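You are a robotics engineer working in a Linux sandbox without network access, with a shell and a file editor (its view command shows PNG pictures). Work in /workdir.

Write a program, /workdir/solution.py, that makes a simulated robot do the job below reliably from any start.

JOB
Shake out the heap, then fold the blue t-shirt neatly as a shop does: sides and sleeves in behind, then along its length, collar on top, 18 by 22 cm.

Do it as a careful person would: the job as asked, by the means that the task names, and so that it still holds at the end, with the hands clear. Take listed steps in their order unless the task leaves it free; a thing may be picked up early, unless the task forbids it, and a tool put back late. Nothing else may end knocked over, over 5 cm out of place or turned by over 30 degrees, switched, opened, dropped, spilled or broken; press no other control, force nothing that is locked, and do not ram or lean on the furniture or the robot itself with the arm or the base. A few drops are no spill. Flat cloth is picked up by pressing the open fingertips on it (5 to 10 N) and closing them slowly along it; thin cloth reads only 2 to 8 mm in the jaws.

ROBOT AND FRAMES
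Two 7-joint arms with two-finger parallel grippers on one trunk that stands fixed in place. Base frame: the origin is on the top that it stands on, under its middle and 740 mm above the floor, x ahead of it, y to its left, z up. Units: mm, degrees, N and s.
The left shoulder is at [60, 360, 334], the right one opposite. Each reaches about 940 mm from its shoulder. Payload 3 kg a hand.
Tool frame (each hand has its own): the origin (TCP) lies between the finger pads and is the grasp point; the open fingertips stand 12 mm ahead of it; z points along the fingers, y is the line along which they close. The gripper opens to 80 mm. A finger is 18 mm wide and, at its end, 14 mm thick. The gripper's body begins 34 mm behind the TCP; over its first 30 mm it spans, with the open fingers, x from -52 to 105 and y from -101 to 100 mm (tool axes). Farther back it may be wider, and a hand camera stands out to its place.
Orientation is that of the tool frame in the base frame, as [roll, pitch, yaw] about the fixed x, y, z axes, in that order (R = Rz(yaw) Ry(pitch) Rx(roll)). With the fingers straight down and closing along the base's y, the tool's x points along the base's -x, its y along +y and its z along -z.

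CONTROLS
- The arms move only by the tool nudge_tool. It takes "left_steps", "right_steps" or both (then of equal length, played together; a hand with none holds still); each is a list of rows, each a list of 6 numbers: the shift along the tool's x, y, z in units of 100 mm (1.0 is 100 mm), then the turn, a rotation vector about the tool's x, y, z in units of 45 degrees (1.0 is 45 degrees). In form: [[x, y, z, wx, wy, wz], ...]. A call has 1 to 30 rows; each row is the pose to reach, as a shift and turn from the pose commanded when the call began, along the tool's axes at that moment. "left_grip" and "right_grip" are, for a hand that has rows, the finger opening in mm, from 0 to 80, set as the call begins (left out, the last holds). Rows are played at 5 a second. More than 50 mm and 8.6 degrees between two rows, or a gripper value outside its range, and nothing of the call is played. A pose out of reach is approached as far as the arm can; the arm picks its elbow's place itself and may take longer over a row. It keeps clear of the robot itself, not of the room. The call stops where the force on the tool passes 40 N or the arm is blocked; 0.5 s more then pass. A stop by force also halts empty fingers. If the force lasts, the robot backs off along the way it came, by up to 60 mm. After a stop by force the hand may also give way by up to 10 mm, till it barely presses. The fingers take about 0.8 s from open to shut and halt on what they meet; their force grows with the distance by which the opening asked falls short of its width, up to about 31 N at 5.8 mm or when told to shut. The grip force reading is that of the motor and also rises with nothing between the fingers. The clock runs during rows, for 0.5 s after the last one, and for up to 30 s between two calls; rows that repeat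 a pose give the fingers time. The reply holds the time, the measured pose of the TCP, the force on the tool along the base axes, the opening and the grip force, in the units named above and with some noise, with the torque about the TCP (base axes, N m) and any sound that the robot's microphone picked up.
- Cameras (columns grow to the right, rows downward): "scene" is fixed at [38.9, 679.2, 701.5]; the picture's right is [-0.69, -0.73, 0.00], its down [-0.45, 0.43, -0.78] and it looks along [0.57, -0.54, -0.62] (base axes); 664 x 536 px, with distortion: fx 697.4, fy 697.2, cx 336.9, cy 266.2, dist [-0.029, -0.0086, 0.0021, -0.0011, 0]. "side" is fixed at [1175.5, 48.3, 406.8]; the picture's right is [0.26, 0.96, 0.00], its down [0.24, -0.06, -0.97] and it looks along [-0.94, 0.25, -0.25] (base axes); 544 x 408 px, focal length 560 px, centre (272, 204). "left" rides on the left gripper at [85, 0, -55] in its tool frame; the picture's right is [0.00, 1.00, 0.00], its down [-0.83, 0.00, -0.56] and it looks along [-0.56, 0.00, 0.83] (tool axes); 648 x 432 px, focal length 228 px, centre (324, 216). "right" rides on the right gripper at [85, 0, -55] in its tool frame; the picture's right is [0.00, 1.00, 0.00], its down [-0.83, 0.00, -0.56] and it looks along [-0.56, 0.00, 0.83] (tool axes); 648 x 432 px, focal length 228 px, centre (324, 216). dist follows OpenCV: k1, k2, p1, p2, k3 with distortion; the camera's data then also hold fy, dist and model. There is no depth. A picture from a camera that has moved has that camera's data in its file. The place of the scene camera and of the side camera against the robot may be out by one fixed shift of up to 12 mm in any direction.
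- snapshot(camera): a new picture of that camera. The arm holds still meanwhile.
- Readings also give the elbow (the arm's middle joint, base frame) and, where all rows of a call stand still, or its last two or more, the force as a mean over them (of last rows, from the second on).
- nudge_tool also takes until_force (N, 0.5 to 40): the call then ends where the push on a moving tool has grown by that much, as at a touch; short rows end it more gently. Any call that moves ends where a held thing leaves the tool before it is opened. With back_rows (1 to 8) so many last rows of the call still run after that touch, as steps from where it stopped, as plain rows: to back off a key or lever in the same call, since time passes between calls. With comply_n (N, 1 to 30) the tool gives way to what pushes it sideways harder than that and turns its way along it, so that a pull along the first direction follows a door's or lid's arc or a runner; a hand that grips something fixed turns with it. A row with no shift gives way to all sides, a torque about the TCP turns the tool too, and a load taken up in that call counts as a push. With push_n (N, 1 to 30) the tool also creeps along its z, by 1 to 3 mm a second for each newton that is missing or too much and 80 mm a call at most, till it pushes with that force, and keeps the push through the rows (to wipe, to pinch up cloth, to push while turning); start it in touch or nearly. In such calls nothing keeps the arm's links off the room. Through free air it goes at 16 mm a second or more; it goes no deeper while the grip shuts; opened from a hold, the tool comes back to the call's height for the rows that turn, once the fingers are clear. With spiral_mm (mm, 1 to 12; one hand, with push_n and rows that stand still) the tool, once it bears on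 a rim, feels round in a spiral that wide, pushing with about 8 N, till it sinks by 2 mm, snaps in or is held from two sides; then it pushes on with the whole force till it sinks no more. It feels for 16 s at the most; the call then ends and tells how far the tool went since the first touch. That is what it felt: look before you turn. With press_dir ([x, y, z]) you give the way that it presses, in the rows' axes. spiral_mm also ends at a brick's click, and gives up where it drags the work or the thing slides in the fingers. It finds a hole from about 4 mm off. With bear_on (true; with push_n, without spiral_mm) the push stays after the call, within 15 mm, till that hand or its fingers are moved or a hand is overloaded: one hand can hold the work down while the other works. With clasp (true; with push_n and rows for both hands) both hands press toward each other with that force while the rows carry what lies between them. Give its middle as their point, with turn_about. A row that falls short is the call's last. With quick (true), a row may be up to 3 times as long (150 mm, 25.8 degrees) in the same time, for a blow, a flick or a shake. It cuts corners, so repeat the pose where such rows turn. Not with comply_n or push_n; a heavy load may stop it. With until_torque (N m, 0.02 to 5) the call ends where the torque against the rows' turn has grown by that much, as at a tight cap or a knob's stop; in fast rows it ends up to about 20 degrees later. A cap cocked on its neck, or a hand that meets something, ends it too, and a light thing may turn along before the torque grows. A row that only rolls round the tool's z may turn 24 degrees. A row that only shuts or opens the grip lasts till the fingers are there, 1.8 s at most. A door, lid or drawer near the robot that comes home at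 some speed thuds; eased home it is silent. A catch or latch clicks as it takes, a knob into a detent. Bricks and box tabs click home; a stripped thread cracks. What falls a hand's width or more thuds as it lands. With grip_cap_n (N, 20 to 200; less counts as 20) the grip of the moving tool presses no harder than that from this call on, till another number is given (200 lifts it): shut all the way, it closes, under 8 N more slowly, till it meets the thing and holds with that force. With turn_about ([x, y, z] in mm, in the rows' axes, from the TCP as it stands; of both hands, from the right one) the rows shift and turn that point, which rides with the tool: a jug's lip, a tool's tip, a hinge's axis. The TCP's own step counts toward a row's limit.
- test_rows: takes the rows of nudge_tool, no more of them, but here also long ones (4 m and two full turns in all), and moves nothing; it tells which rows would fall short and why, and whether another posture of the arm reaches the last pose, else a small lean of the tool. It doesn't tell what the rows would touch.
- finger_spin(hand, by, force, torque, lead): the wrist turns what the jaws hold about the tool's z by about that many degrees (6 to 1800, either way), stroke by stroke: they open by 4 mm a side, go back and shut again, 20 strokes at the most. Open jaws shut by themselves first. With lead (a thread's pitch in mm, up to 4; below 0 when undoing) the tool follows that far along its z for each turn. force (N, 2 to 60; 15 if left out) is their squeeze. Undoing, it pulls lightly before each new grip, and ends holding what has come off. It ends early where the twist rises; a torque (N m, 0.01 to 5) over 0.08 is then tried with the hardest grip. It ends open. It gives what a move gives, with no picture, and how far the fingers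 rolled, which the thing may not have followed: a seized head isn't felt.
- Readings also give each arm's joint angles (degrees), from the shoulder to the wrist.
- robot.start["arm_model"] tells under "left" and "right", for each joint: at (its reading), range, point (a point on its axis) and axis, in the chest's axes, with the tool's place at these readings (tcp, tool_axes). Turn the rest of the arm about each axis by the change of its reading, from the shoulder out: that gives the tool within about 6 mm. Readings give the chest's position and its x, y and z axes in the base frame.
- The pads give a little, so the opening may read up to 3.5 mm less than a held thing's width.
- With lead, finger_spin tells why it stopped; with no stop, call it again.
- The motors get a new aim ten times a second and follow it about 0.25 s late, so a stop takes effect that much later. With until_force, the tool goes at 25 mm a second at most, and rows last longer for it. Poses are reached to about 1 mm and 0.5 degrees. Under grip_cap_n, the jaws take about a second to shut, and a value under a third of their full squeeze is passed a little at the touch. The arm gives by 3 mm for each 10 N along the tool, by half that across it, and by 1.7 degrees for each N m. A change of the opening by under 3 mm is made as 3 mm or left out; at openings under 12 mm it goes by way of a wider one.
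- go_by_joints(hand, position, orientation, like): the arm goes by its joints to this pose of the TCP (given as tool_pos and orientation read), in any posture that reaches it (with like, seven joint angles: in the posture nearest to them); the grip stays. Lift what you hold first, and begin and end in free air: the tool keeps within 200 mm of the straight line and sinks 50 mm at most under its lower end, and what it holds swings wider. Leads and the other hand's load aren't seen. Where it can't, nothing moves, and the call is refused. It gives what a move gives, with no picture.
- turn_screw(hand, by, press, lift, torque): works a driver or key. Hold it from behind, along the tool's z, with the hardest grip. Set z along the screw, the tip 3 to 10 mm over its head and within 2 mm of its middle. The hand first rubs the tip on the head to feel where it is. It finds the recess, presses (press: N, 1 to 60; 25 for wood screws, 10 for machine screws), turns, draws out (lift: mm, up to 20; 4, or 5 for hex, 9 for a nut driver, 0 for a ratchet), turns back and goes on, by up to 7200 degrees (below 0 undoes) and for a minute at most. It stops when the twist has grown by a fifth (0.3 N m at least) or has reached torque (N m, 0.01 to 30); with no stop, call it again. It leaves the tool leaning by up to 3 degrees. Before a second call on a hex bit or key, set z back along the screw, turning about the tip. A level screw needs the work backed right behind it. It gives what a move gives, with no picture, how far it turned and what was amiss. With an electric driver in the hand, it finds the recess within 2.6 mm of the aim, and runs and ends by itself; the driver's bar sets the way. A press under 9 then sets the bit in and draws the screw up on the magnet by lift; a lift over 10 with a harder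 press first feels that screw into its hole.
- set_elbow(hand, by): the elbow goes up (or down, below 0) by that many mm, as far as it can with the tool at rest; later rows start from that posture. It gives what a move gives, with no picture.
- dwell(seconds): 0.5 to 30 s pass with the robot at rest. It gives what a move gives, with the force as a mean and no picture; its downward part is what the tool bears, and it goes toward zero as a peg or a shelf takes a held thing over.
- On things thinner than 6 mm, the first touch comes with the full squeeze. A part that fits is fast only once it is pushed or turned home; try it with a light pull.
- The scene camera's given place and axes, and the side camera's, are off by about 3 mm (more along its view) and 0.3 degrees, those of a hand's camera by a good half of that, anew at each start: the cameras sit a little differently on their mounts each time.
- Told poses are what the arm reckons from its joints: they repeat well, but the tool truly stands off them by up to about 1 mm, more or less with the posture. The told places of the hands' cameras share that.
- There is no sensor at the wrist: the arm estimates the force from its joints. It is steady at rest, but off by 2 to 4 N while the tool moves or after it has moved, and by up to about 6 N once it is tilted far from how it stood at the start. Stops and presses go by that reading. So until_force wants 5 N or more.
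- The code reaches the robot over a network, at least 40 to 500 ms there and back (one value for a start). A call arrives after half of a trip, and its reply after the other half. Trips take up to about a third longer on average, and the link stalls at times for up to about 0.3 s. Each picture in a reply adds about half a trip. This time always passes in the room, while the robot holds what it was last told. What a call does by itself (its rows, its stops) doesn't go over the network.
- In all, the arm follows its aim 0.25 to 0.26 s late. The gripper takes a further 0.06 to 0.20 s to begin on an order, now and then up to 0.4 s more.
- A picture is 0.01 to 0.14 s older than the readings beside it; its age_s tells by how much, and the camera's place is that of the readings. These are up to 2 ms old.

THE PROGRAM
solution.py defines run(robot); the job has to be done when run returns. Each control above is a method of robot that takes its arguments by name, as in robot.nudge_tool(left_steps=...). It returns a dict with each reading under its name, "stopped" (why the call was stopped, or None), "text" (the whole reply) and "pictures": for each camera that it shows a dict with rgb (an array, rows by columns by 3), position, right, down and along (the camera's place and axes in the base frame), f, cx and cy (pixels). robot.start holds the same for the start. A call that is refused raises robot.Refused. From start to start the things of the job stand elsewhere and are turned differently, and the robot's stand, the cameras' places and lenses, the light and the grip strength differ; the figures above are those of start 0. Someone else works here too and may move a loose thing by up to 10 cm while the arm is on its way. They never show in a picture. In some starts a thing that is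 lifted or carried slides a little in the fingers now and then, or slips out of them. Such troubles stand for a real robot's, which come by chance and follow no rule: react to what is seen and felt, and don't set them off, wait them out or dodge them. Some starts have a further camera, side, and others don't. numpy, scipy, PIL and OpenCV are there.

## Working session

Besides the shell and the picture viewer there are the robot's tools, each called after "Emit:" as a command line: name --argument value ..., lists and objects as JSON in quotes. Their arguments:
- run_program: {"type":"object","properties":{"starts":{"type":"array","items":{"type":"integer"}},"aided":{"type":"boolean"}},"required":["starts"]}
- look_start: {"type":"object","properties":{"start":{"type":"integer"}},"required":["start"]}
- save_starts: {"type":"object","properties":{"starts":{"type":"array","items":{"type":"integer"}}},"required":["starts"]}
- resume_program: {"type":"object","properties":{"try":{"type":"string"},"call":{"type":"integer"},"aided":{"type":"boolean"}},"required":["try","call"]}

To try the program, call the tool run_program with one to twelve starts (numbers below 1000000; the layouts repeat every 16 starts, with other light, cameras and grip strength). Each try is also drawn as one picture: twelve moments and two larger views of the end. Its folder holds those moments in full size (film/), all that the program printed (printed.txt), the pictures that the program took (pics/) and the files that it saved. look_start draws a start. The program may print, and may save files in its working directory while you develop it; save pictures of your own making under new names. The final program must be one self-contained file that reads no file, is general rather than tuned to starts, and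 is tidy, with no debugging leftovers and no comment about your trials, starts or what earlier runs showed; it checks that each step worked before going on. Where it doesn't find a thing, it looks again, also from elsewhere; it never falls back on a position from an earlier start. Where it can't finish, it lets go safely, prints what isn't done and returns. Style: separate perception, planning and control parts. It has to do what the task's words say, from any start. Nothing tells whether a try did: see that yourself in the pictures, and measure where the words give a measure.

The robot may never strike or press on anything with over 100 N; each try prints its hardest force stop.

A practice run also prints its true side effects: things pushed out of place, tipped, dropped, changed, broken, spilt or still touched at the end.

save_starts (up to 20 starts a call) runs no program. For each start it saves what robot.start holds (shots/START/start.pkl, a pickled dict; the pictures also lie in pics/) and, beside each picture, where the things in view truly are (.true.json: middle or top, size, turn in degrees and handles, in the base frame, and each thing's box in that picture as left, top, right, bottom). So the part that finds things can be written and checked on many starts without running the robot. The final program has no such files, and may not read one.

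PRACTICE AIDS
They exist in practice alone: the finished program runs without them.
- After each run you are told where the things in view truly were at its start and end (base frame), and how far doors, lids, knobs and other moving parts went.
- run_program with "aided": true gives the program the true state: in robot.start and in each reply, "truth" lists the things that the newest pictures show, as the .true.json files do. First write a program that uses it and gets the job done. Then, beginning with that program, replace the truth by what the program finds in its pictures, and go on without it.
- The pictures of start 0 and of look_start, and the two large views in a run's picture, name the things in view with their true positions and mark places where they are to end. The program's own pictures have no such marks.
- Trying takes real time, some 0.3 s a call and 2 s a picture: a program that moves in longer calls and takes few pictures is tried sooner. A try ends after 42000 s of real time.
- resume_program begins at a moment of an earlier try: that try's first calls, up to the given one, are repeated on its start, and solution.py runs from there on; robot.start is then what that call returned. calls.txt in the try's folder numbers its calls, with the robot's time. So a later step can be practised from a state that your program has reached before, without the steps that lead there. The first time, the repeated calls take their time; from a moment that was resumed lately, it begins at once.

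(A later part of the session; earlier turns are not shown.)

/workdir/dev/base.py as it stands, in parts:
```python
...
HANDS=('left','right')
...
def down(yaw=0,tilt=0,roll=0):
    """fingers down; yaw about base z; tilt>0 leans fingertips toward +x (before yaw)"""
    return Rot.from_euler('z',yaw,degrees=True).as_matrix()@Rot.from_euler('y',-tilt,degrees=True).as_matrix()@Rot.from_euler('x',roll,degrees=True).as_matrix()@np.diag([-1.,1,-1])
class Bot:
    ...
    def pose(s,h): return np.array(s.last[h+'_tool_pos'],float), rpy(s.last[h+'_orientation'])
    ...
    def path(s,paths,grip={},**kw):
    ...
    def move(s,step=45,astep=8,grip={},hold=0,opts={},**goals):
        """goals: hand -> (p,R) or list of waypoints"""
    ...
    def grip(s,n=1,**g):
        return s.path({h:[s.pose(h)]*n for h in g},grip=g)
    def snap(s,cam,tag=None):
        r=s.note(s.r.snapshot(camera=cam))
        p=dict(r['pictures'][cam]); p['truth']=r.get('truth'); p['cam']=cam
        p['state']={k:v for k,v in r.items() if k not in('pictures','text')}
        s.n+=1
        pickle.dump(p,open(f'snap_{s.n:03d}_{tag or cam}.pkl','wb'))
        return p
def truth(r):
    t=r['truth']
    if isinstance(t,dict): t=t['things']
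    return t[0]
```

View /workdir/runs/003_start1/film.png

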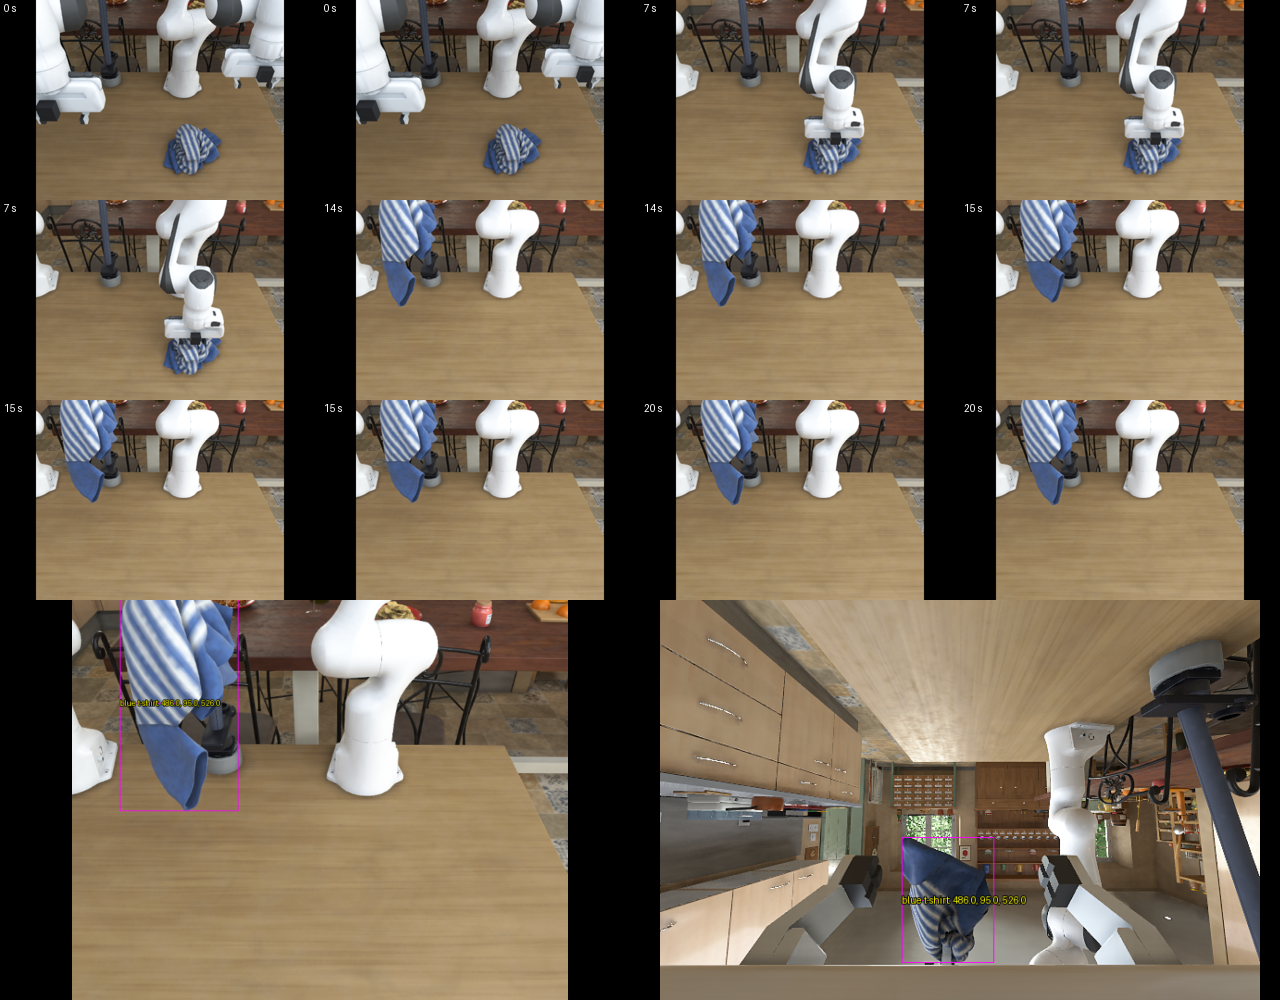

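```bash
cd /workdir; ls runs/003_start1/pics; cat runs/003_start1/calls.txt | cut -c1-200
```

```text
000_left.json
000_left.png
000_right.json
000_right.png
000_scene.json
000_scene.png
000_side.json
000_side.png
002_left.json
002_left.png
005_side.json
005_side.png
009_side.json
009_side.png
010_scene.json
010_scene.png
011_left.json
011_left.png
013_right.json
013_right.png
1 3.6 s nudge_tool
2 3.8 s snapshot
3 6.5 s nudge_tool
4 6.7 s snapshot
5 10.3 s nudge_tool
6 14.2 s nudge_tool
7 14.4 s snapshot
8 14.7 s snapshot
9 15.0 s snapshot
10 19.1 s nudge_tool
11 19.3 s snapshot
```

```bash
cd /workdir; python3 -c "
import cv2,numpy as np
d='runs/003_start1/pics/'
a=cv2.imread(d+'002_left.png')[120:330,200:450]; a=cv2.resize(a,None,fx=3,fy=3,interpolation=cv2.INTER_CUBIC)
b=cv2.imread(d+'013_right.png')[230:432,200:450]; b=cv2.resize(b,(750,630),interpolation=cv2.INTER_CUBIC)[::-1,::-1]
c=cv2.resize(cv2.imread(d+'009_side.png'),(750,562)); e=cv2.resize(cv2.imread(d+'011_left.png'),(750,562))
cv2.imwrite('v/a.png',np.vstack([np.hstack([a,b]),np.hstack([c,e])]))
"
```

```text
(no output)
```

View /workdir/v/a.png

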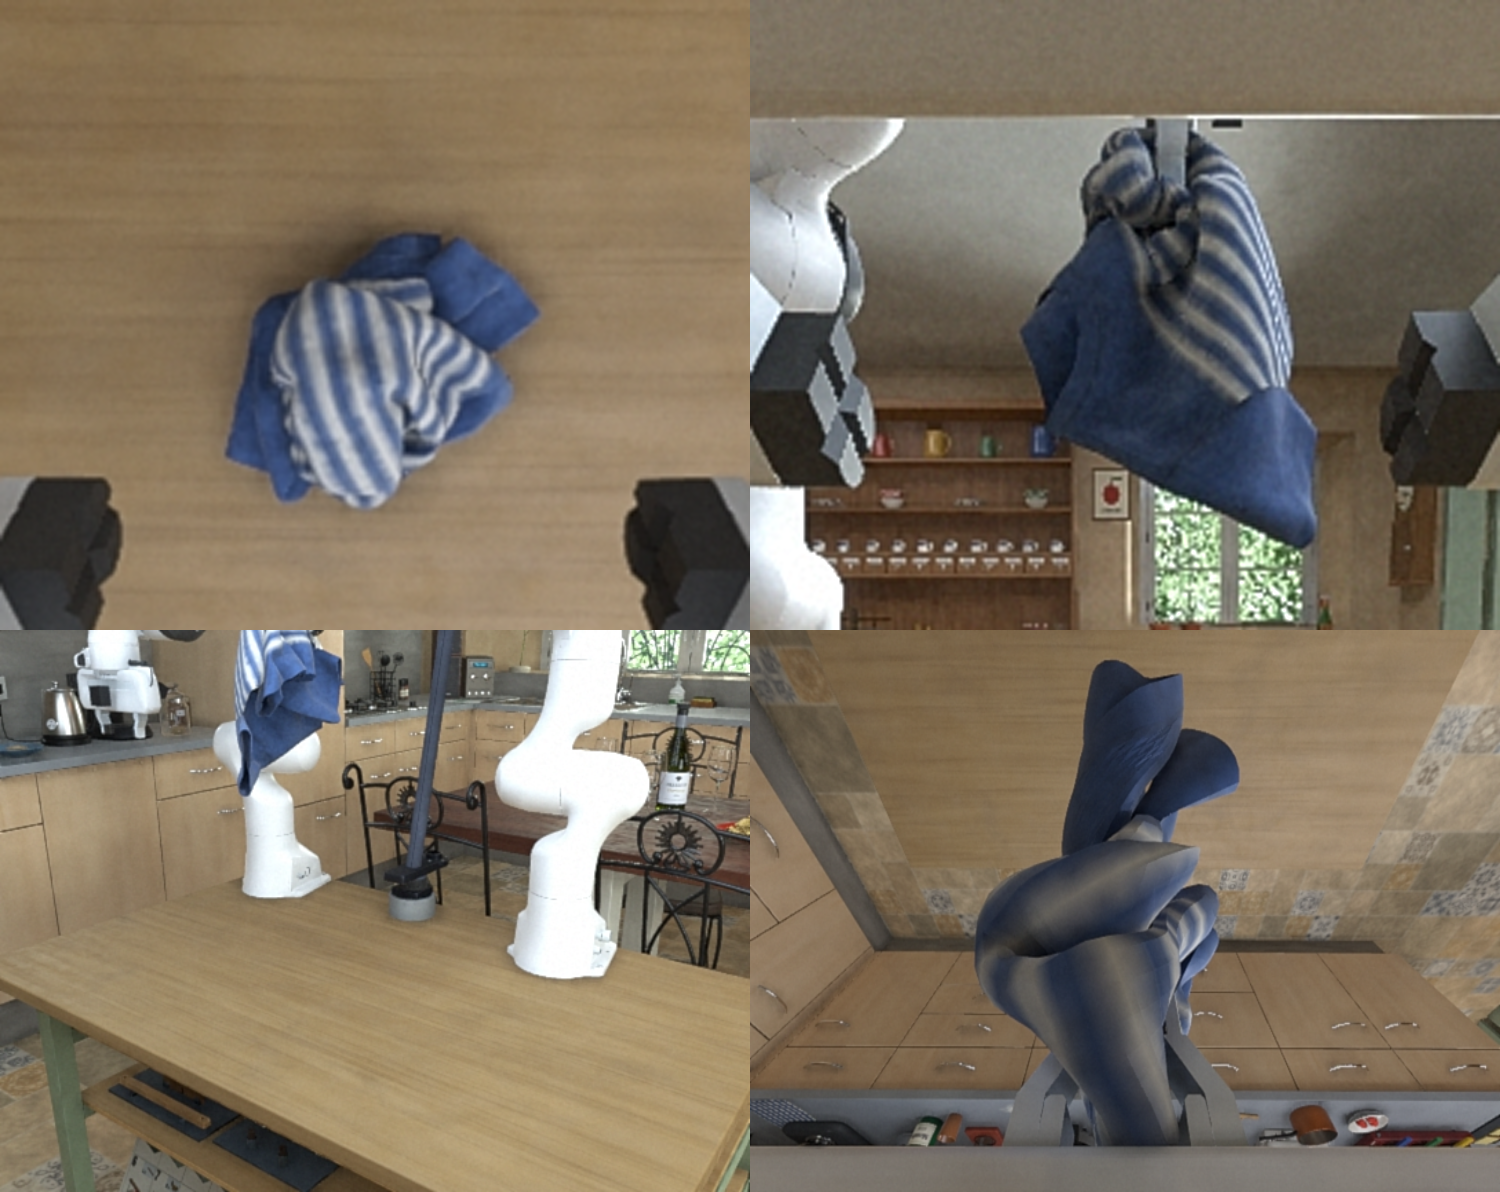

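```bash
cd /workdir/dev && cat > e2.py <<'EOF'
def run(robot):
    b=Bot(robot); t0=time.time(); print('wall',t0%10000)
    b.move(left=([380,200,620],down(0,-18)),right=([380,-200,620],down(0,-18)))
    b.snap('left'); b.snap('right'); print('wall',time.time()%10000, b.last['clock'], b.last['left_joint angles'])
EOF
cat base.py e2.py > ../solution.py
```

```text
(no output)
```

Emit:
run_program --starts '[2,3,5,6,7,8,9,11,12,13,14,15]' --aided true

```text
start 2: the program ran to its end; ended at 3 s after 3 calls; force stops 0; side effects: none; picture: runs/004_start2/film.png
truly, at the start (base frame, mm): blue t-shirt middle [324.0, -15.0, 32.0], its own corners (two of the hem, then the upper outer ends) [[396.0, -48.0, 1.0], [328.0, -22.0, 1.0], [326.0, 95.0, 1.0], [337.0, -109.0, 1.0]], the middle of its top edge [260.0, 43.0, 5.0], 20% lying open
truly, at the end (base frame, mm): blue t-shirt middle [324.0, -15.0, 32.0], its own corners (two of the hem, then the upper outer ends) [[396.0, -48.0, 1.0], [328.0, -22.0, 1.0], [326.0, 95.0, 1.0], [337.0, -109.0, 1.0]], the middle of its top edge [260.0, 43.0, 5.0], 20% lying open
wall 3644.7296249866486
wall 3655.331399679184 2.4 [-2.3, -19.0, 17.8, 92.2, 11.9, 122.7, 18.8]

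start 3: the program ran to its end; ended at 3 s after 3 calls; force stops 0; side effects: none; picture: runs/004_start3/film.png
truly, at the start (base frame, mm): blue t-shirt middle [426.0, -5.0, 32.0], its own corners (two of the hem, then the upper outer ends) [[505.0, -15.0, 1.0], [432.0, -9.0, 1.0], [397.0, 102.0, 1.0], [465.0, -91.0, 1.0]], the middle of its top edge [348.0, 34.0, 5.0], 20% lying open
truly, at the end (base frame, mm): blue t-shirt middle [426.0, -5.0, 32.0], its own corners (two of the hem, then the upper outer ends) [[505.0, -15.0, 1.0], [432.0, -9.0, 1.0], [397.0, 102.0, 1.0], [465.0, -91.0, 1.0]], the middle of its top edge [348.0, 34.0, 5.0], 20% lying open
wall 3712.527304172516
wall 3725.4313151836395 2.6 [9.2, -18.2, 9.5, 92.4, 9.8, 122.2, 21.8]

start 5: the program ran to its end; ended at 3 s after 3 calls; force stops 0; side effects: none; picture: runs/004_start5/film.png
truly, at the start (base frame, mm): blue t-shirt middle [462.0, 420.0, 32.0], its own corners (two of the hem, then the upper outer ends) [[540.0, 435.0, 1.0], [469.0, 417.0, 1.0], [400.0, 511.0, 1.0], [527.0, 351.0, 1.0]], the middle of its top edge [376.0, 431.0, 5.0], 21% lying open
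truly, at the end (base frame, mm): blue t-shirt middle [462.0, 420.0, 32.0], its own corners (two of the hem, then the upper outer ends) [[540.0, 435.0, 1.0], [469.0, 417.0, 1.0], [400.0, 511.0, 1.0], [527.0, 351.0, 1.0]], the middle of its top edge [376.0, 431.0, 5.0], 21% lying open
wall 3711.6323482990265
wall 3724.1818919181824 2.7 [-5.6, -19.3, 20.3, 92.1, 12.3, 123.1, 18.1]

start 6: the program ran to its end; ended at 3 s after 3 calls; force stops 0; side effects: none; picture: runs/004_start6/film.png
truly, at the start (base frame, mm): blue t-shirt middle [307.0, 4.0, 32.0], its own corners (two of the hem, then the upper outer ends) [[368.0, -47.0, 1.0], [309.0, -4.0, 1.0], [338.0, 109.0, 1.0], [294.0, -90.0, 1.0]], the middle of its top edge [261.0, 78.0, 5.0], 20% lying open
truly, at the end (base frame, mm): blue t-shirt middle [307.0, 4.0, 32.0], its own corners (two of the hem, then the upper outer ends) [[368.0, -47.0, 1.0], [309.0, -4.0, 1.0], [338.0, 109.0, 1.0], [294.0, -90.0, 1.0]], the middle of its top edge [261.0, 78.0, 5.0], 20% lying open
wall 3714.742673635483
wall 3727.173711538315 2.6 [9.9, -18.3, 8.9, 92.5, 9.8, 121.9, 22.0]

start 7: the program ran to its end; ended at 3 s after 3 calls; force stops 0; side effects: none; picture: runs/004_start7/film.png
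truly, at the start (base frame, mm): blue t-shirt middle [373.0, -8.0, 32.0], its own corners (two of the hem, then the upper outer ends) [[410.0, -77.0, 1.0], [372.0, -15.0, 1.0], [441.0, 79.0, 1.0], [326.0, -90.0, 1.0]], the middle of its top edge [358.0, 78.0, 5.0], 21% lying open
truly, at the end (base frame, mm): blue t-shirt middle [373.0, -8.0, 32.0], its own corners (two of the hem, then the upper outer ends) [[410.0, -77.0, 1.0], [372.0, -15.0, 1.0], [441.0, 79.0, 1.0], [326.0, -90.0, 1.0]], the middle of its top edge [358.0, 78.0, 5.0], 21% lying open
wall 3715.2665660381317
wall 3727.95951128006 2.5 [13.3, -17.9, 6.4, 92.2, 9.1, 122.1, 22.9]

start 8: the program ran to its end; ended at 3 s after 3 calls; force stops 0; side effects: none; picture: runs/004_start8/film.png
truly, at the start (base frame, mm): blue t-shirt middle [213.0, -31.0, 32.0], its own corners (two of the hem, then the upper outer ends) [[137.0, -53.0, 1.0], [206.0, -29.0, 1.0], [283.0, -117.0, 1.0], [143.0, 32.0, 1.0]], the middle of its top edge [300.0, -35.0, 5.0], 21% lying open
truly, at the end (base frame, mm): blue t-shirt middle [213.0, -31.0, 32.0], its own corners (two of the hem, then the upper outer ends) [[137.0, -53.0, 1.0], [206.0, -29.0, 1.0], [283.0, -117.0, 1.0], [143.0, 32.0, 1.0]], the middle of its top edge [300.0, -35.0, 5.0], 21% lying open
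wall 3715.078194141388
wall 3727.381560087204 2.5 [13.6, -18.0, 6.1, 92.5, 9.2, 121.8, 22.7]

start 9: the program ran to its end; ended at 4 s after 3 calls; force stops 0; side effects: none; picture: runs/004_start9/film.png
truly, at the start (base frame, mm): blue t-shirt middle [299.0, 9.0, 32.0], its own corners (two of the hem, then the upper outer ends) [[378.0, 14.0, 1.0], [306.0, 5.0, 1.0], [249.0, 107.0, 1.0], [355.0, -68.0, 1.0]], the middle of its top edge [215.0, 31.0, 5.0], 21% lying open
truly, at the end (base frame, mm): blue t-shirt middle [299.0, 9.0, 32.0], its own corners (two of the hem, then the upper outer ends) [[378.0, 14.0, 1.0], [306.0, 5.0, 1.0], [249.0, 107.0, 1.0], [355.0, -68.0, 1.0]], the middle of its top edge [215.0, 31.0, 5.0], 21% lying open
wall 3644.6864500045776
wall 3660.9750571250916 2.8 [8.2, -17.8, 10.4, 91.9, 9.8, 122.6, 21.6]

start 11: the program ran to its end; ended at 3 s after 3 calls; force stops 0; side effects: none; picture: runs/004_start11/film.png
truly, at the start (base frame, mm): blue t-shirt middle [444.0, -10.0, 32.0], its own corners (two of the hem, then the upper outer ends) [[523.0, -21.0, 1.0], [450.0, -14.0, 1.0], [415.0, 97.0, 1.0], [483.0, -96.0, 1.0]], the middle of its top edge [367.0, 29.0, 5.0], 21% lying open
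truly, at the end (base frame, mm): blue t-shirt middle [444.0, -10.0, 32.0], its own corners (two of the hem, then the upper outer ends) [[523.0, -21.0, 1.0], [450.0, -14.0, 1.0], [415.0, 97.0, 1.0], [483.0, -96.0, 1.0]], the middle of its top edge [367.0, 29.0, 5.0], 21% lying open
wall 3644.088973045349
wall 3655.27099776268 2.4 [10.6, -18.0, 8.3, 92.2, 9.6, 122.3, 21.8]

start 12: the program ran to its end; ended at 4 s after 3 calls; force stops 0; side effects: none; picture: runs/004_start12/film.png
truly, at the start (base frame, mm): blue t-shirt middle [339.0, -133.0, 32.0], its own corners (two of the hem, then the upper outer ends) [[393.0, -191.0, 1.0], [341.0, -141.0, 1.0], [384.0, -32.0, 1.0], [315.0, -224.0, 1.0]], the middle of its top edge [304.0, -54.0, 5.0], 20% lying open
truly, at the end (base frame, mm): blue t-shirt middle [339.0, -133.0, 32.0], its own corners (two of the hem, then the upper outer ends) [[393.0, -191.0, 1.0], [341.0, -141.0, 1.0], [384.0, -32.0, 1.0], [315.0, -224.0, 1.0]], the middle of its top edge [304.0, -54.0, 5.0], 20% lying open
wall 3714.927756547928
wall 3728.593449831009 2.7 [15.8, -17.9, 4.5, 92.4, 8.7, 121.8, 23.5]

start 13: the program ran to its end; ended at 5 s after 3 calls; force stops 0; side effects: none; picture: runs/004_start13/film.png
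truly, at the start (base frame, mm): blue t-shirt middle [401.0, 220.0, 32.0], its own corners (two of the hem, then the upper outer ends) [[480.0, 228.0, 1.0], [408.0, 216.0, 1.0], [348.0, 316.0, 1.0], [459.0, 145.0, 1.0]], the middle of its top edge [317.0, 239.0, 5.0], 21% lying open
truly, at the end (base frame, mm): blue t-shirt middle [401.0, 220.0, 32.0], its own corners (two of the hem, then the upper outer ends) [[480.0, 228.0, 1.0], [408.0, 216.0, 1.0], [348.0, 316.0, 1.0], [459.0, 145.0, 1.0]], the middle of its top edge [317.0, 239.0, 5.0], 21% lying open
wall 3645.013897895813
wall 3661.6305179595947 2.8 [-7.0, -19.3, 21.4, 91.8, 12.5, 123.3, 17.6]

start 14: the program ran to its end; ended at 3 s after 3 calls; force stops 0; side effects: none; picture: runs/004_start14/film.png
truly, at the start (base frame, mm): blue t-shirt middle [381.0, 14.0, 32.0], its own corners (two of the hem, then the upper outer ends) [[446.0, -31.0, 1.0], [384.0, 7.0, 1.0], [403.0, 122.0, 1.0], [377.0, -80.0, 1.0]], the middle of its top edge [329.0, 84.0, 5.0], 21% lying open
truly, at the end (base frame, mm): blue t-shirt middle [381.0, 14.0, 32.0], its own corners (two of the hem, then the upper outer ends) [[446.0, -31.0, 1.0], [384.0, 7.0, 1.0], [403.0, 122.0, 1.0], [377.0, -80.0, 1.0]], the middle of its top edge [329.0, 84.0, 5.0], 21% lying open
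wall 3644.3609206676483
wall 3656.125893354416 2.6 [11.1, -18.1, 8.3, 92.4, 9.2, 121.9, 22.1]

start 15: the program ran to its end; ended at 3 s after 3 calls; force stops 0; side effects: none; picture: runs/004_start15/film.png
truly, at the start (base frame, mm): blue t-shirt middle [551.0, 180.0, 32.0], its own corners (two of the hem, then the upper outer ends) [[602.0, 119.0, 1.0], [553.0, 172.0, 1.0], [601.0, 278.0, 1.0], [522.0, 90.0, 1.0]], the middle of its top edge [520.0, 261.0, 5.0], 20% lying open
truly, at the end (base frame, mm): blue t-shirt middle [551.0, 180.0, 32.0], its own corners (two of the hem, then the upper outer ends) [[602.0, 119.0, 1.0], [553.0, 172.0, 1.0], [601.0, 278.0, 1.0], [522.0, 90.0, 1.0]], the middle of its top edge [520.0, 261.0, 5.0], 20% lying open
wall 3643.507924556732
wall 3655.472582101822 2.5 [1.8, -18.5, 14.9, 92.1, 10.7, 122.6, 19.8]
```

```bash
cd /workdir/dev && cat > viz.py <<'EOF'
import pickle,glob,numpy as np,cv2,json,os
def project(p,P):
    d=P-p['position']
    z=d@p['along']; x=(d@p['right'])/z; y=(d@p['down'])/z
    if 'dist' in p:
        k1,k2,p1,p2,k3=p['dist'][:5]; r2=x*x+y*y; k=1+k1*r2+k2*r2*r2+k3*r2**3
        x,y=x*k+2*p1*x*y+p2*(r2+2*x*x), y*k+p1*(r2+2*y*y)+2*p2*x*y
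    u=p['f']*x+p['cx']; v=p.get('fy',p['f'])*y+p['cy']
    u=np.where(z>1,u,-1e4); return u,v
def ortho(p,x0=-100,x1=1000,y0=-900,y1=900,res=4,z=0):
    X,Y=np.meshgrid(np.arange(x1,x0,-res),np.arange(y1,y0,-res),indexing='ij')
    u,v=project(p,np.stack([X,Y,np.full(X.shape,z)],-1).astype(float))
    return cv2.remap(p['rgb'],u.astype(np.float32),v.astype(np.float32),cv2.INTER_LINEAR)[:,:,::-1].copy()
def load(f): return pickle.load(open(f,'rb'))
def loadpic(f):
    p={k:(np.array(v) if isinstance(v,list) else v) for k,v in json.load(open(f[:-4]+'.json')).items()}
    p['rgb']=cv2.imread(f)[:,:,::-1].copy(); return p
def grid(ims,n):
    h=max(i.shape[0] for i in ims); w=max(i.shape[1] for i in ims)
    ims=[cv2.copyMakeBorder(i,0,h-i.shape[0]+2,0,w-i.shape[1]+2,cv2.BORDER_CONSTANT) for i in ims]
    ims=ims+[np.zeros_like(ims[0])]*((-len(ims))%n)
    return np.vstack([np.hstack(ims[i:i+n]) for i in range(0,len(ims),n)])
def label(im,t):
    cv2.putText(im,str(t),(4,16),0,0.5,(0,0,0),3); cv2.putText(im,str(t),(4,16),0,0.5,(0,255,255),1); return im
EOF
python3 -c "
from viz import *
ims=[]
for s in [2,3,5,6,7,8,9,11,12,13,14,15]:
    a=ortho(load(f'../runs/004_start{s}/snap_001_left.pkl')); b=ortho(load(f'../runs/004_start{s}/snap_002_right.pkl'))
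    w=a.shape[1]//2; a[:,w:]=b[:,w:]
    for x in range(0,1000,200): cv2.line(a,(0,(1000-x)//4),(2*w,(1000-x)//4),(0,0,255),1)
    for y in range(-800,900,200): cv2.line(a,((900-y)//4,0),((900-y)//4,275),(0,0,255),1)
    ims.append(label(a,s))
cv2.imwrite('../v/a.png',grid(ims,3))
"
```

```text
(no output)
```

View /workdir/v/a.png

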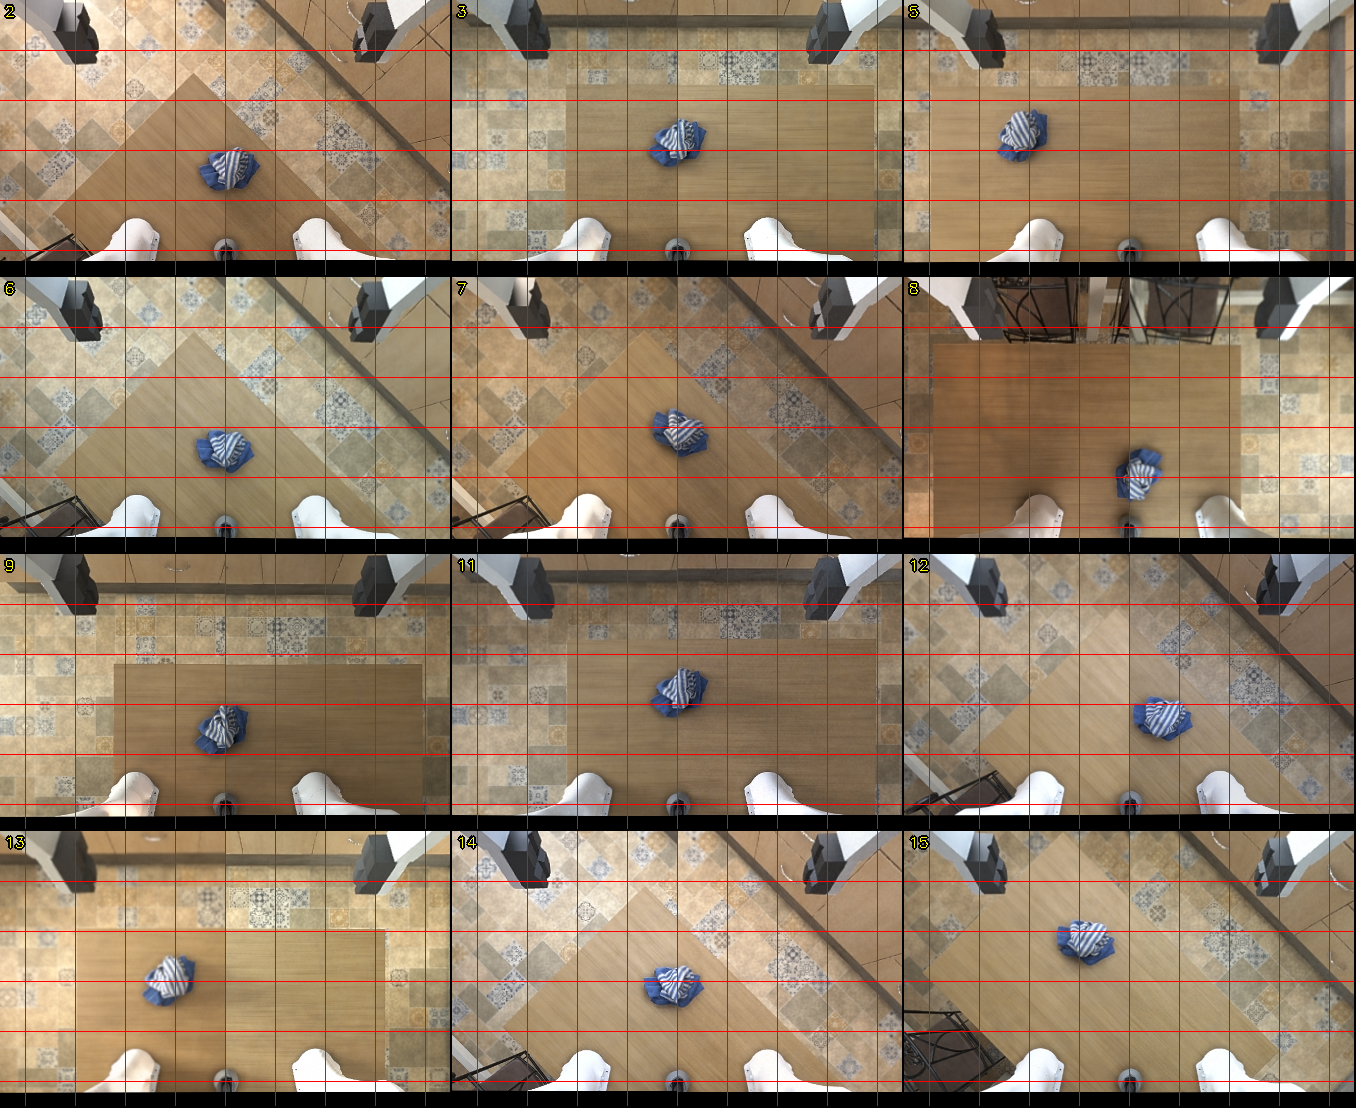

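```bash
cd /workdir/dev && cat >> base.py <<'EOF'
CENT={0:(497,382),1:(438,367),2:(324,-15),3:(426,-5),4:(481,410),5:(462,420),6:(307,4),7:(373,-8),8:(213,-31),9:(299,9),10:(488,458),11:(444,-10),12:(339,-133),13:(401,220),14:(381,14),15:(551,180)}
def which(robot):
    c=np.array(truth(robot.start)['centre'][:2])
    return min(CENT,key=lambda k:np.linalg.norm(c-CENT[k]))
def brief(b,tag):
    r=b.last; T=truth(r) if r.get('truth') else {}
    print(tag,'t',r['clock'],'w',round(time.time()%10000),r['stopped'],*[f"{h[0]} {r[h+'_tool_pos']} F{r[h+'_ft_force']} gap {r[h+'_finger_gap']}" for h in HANDS],T.get('own_corners'),T.get('neck'),T.get('lies_open'),T.get('top_z'),flush=True)
EOF
cat > e3.py <<'EOF'
def run(robot):
    b=Bot(robot); s=which(robot); T=truth(robot.start)
    V={3:dict(op=45,yaw=0,push=7,dirn=-1,shake=0),11:dict(op=45,yaw=90,push=7,dirn=1,shake=0),13:dict(op=60,yaw=90,push=0,dirn=-1,shake=1),
       14:dict(op=30,yaw=90,push=0,dirn=-1,shake=1),9:dict(op=45,yaw=0,push=0,dirn=1,shake=1),15:dict(op=45,yaw=90,push=7,dirn=-1,shake=2)}[s]
    print(s,V)
    tips=sorted([np.array(p,float) for p in T['own_corners'][2:]],key=lambda p:-p[1]); c=np.array(T['centre'],float)
    u=tips[0]-tips[1]; u[2]=0; u/=np.linalg.norm(u); a=np.degrees(np.arctan2(u[1],u[0]))-90
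    P={'left':tips[0]-u*15,'right':tips[1]+u*15}
    # yaw 0: closing along the line between the hands; yaw 90: across it, cameras outward
    R={'left':down(a-V['yaw']),'right':down(a+V['yaw'])}
    if V['yaw']==0:
        R={'left':down(a,0,-15),'right':down(a,0,15)}
    at=lambda z:{h:([P[h][0],P[h][1],z],R[h]) for h in HANDS}
    b.move(**{h:[at(170)[h],at(60)[h]] for h in HANDS},grip={h:V['op'] for h in HANDS}); brief(b,'above')
    if V['push']:
        b.move(**at(18),step=20); brief(b,'near')
        b.path({h:[b.pose(h)]*4 for h in HANDS},push_n=V['push']); brief(b,'pressed')
        b.path({h:[b.pose(h)]*5 for h in HANDS},grip={h:0 for h in HANDS},push_n=V['push']); brief(b,'closed')
    else:
        b.move(**at(11),step=20); brief(b,'near')
        b.path({h:[at(11)[h]]*5 for h in HANDS},grip={h:0 for h in HANDS}); brief(b,'closed')
    b.snap('left'); b.snap('right')
    m=np.array([400,{13:100,15:150,14:100}.get(s,0),0.])
    Rh={'left':down(-V['yaw']),'right':down(V['yaw'])}
    def two(x,z,w): return {'left':([x,m[1]+w/2,z],Rh['left']),'right':([x,m[1]-w/2,z],Rh['right'])}
    def seq(*ws): return {h:[w[h] for w in ws] for h in HANDS}
    b.move(**seq(at(80),two(400,520,400))); brief(b,'lifted')
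    w=400
    for k in range(5):
        w+=20
        b.move(**two(400,520,w),hold=2); brief(b,f'w{w}')
        if b.last['right_ft_force'][1]-b.last['left_ft_force'][1]>8: break
    b.snap('side'); b.snap('scene')
    w-=10
    if V['shake']==1:
        b.path(seq(*[two(400+dx,520+dz,w) for dx,dz in [(60,40),(-60,-20),(60,40),(-60,-20),(0,0),(0,0)]]),quick=True); brief(b,'shaken')
    if V['shake']==2:
        b.path(seq(*[two(400+dx,520+dz,w) for dx,dz in [(0,70),(0,-70),(0,70),(0,-70),(0,0),(0,0)]]),quick=True); brief(b,'shaken')
    far={9:540,13:580,15:700}.get(s,620); near=far-420
    if V['dirn']<0: b.move(**seq(two(far,480,w),two(far,400,w),two(near+50,60,w),two(near,25,w)))
    else: b.move(**seq(two(170,480,w),two(170,400,w),two(far-70,60,w),two(far-20,25,w)))
    brief(b,'laid')
    b.grip(3,left=50,right=50); brief(b,'open')
    b.move(**{h:[(b.pose(h)[0]+[0,0,100],None),([380,m[1]+(170 if h=='left' else -170),520],down(0,-18))] for h in HANDS},grip={h:80 for h in HANDS}); brief(b,'look')
    b.snap('left'); b.snap('right')
EOF
cat base.py e3.py > ../solution.py; python3 -c "
exec(open('base.py').read())
print(down(0,0,-15)[:,2], down(-90)[:,0], down(0,-18)[:,2])"
```

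```text
[ 0.         -0.25881905 -0.96592583] [-2.22044605e-16  1.00000000e+00  0.00000000e+00] [-0.30901699  0.         -0.95105652]
```

```bash
cd /workdir/dev && cat > e3.py <<'EOF'
def run(robot):
    b=Bot(robot); s=which(robot); T=truth(robot.start)
    V={3:dict(op=45,yaw=45,push=7,dirn=-1,shake=0),11:dict(op=45,yaw=90,push=7,dirn=1,shake=0),13:dict(op=60,yaw=90,push=0,dirn=-1,shake=1),
       14:dict(op=30,yaw=90,push=0,dirn=-1,shake=1),9:dict(op=45,yaw=70,push=0,dirn=1,shake=1),15:dict(op=45,yaw=90,push=7,dirn=-1,shake=2)}[s]
    print(s,V)
    tips=sorted([np.array(p,float) for p in T['own_corners'][2:]],key=lambda p:-p[1]); c=np.array(T['centre'],float)
    u=tips[0]-tips[1]; u[2]=0; u/=np.linalg.norm(u); a=np.degrees(np.arctan2(u[1],u[0]))-90
    P={'left':tips[0]-u*12,'right':tips[1]+u*12}
    R={'left':down(a-V['yaw'],12),'right':down(a+V['yaw'],12)}
    at=lambda z:{h:([P[h][0],P[h][1],z],R[h]) for h in HANDS}
    b.move(**{h:[at(170)[h],at(60)[h]] for h in HANDS},grip={h:V['op'] for h in HANDS}); brief(b,'above')
    if V['push']:
        b.move(**at(19),step=20); brief(b,'near')
        b.path({h:[b.pose(h)]*4 for h in HANDS},push_n=V['push']); brief(b,'pressed')
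        b.path({h:[b.pose(h)]*5 for h in HANDS},grip={h:0 for h in HANDS},push_n=V['push']); brief(b,'closed')
    else:
        b.move(**at(12),step=20); brief(b,'near')
        b.path({h:[b.pose(h)]*5 for h in HANDS},grip={h:0 for h in HANDS}); brief(b,'closed')
    b.snap('left'); b.snap('right')
    m=np.array([400,{13:100,15:150,14:100}.get(s,0),0.])
    Rh={'left':down(-V['yaw'],12),'right':down(V['yaw'],12)}
    def two(x,z,w): return {'left':([x,m[1]+w/2,z],Rh['left']),'right':([x,m[1]-w/2,z],Rh['right'])}
    def seq(*ws): return {h:[w[h] for w in ws] for h in HANDS}
    b.move(**seq(at(80),two(400,520,400))); brief(b,'lifted')
    w=400
    for k in range(5):
        w+=20
        b.move(**two(400,520,w),hold=1); brief(b,f'w{w}')
        if b.last['right_ft_force'][1]-b.last['left_ft_force'][1]>8: break
    b.snap('side'); b.snap('scene')
    w-=10
    if V['shake']==1:
        b.path(seq(*[two(400+dx,520+dz,w) for dx,dz in [(60,40),(-60,-20),(60,40),(-60,-20),(0,0),(0,0)]]),quick=True); brief(b,'shaken')
    if V['shake']==2:
        b.path(seq(*[two(400+dx,520+dz,w) for dx,dz in [(0,70),(0,-70),(0,70),(0,-70),(0,0),(0,0)]]),quick=True); brief(b,'shaken')
    far={9:540,13:580,15:700}.get(s,620); near=max(far-420,190)
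    if V['dirn']<0: b.move(**seq(two(far,480,w),two(far,400,w),two(near+50,60,w),two(near,25,w)))
    else: b.move(**seq(two(190,480,w),two(190,400,w),two(far-70,60,w),two(far-20,25,w)))
    brief(b,'laid')
    b.grip(3,left=50,right=50); brief(b,'open')
    b.move(**{h:[(b.pose(h)[0]+[0,0,100],None),([380,m[1]+(170 if h=='left' else -170),520],down(0,-18))] for h in HANDS},grip={h:80 for h in HANDS}); brief(b,'look')
    b.snap('left'); b.snap('right')
EOF
cat base.py e3.py > ../solution.py; python3 -c "
exec(open('base.py').read())
print(down(-90,12)[:,2], down(-90)[:,0], down(90,12)[:,2])"
```

```text
[ 4.61656692e-17 -2.07911691e-01 -9.78147601e-01] [-2.22044605e-16  1.00000000e+00  0.00000000e+00] [ 4.61656692e-17  2.07911691e-01 -9.78147601e-01]
```

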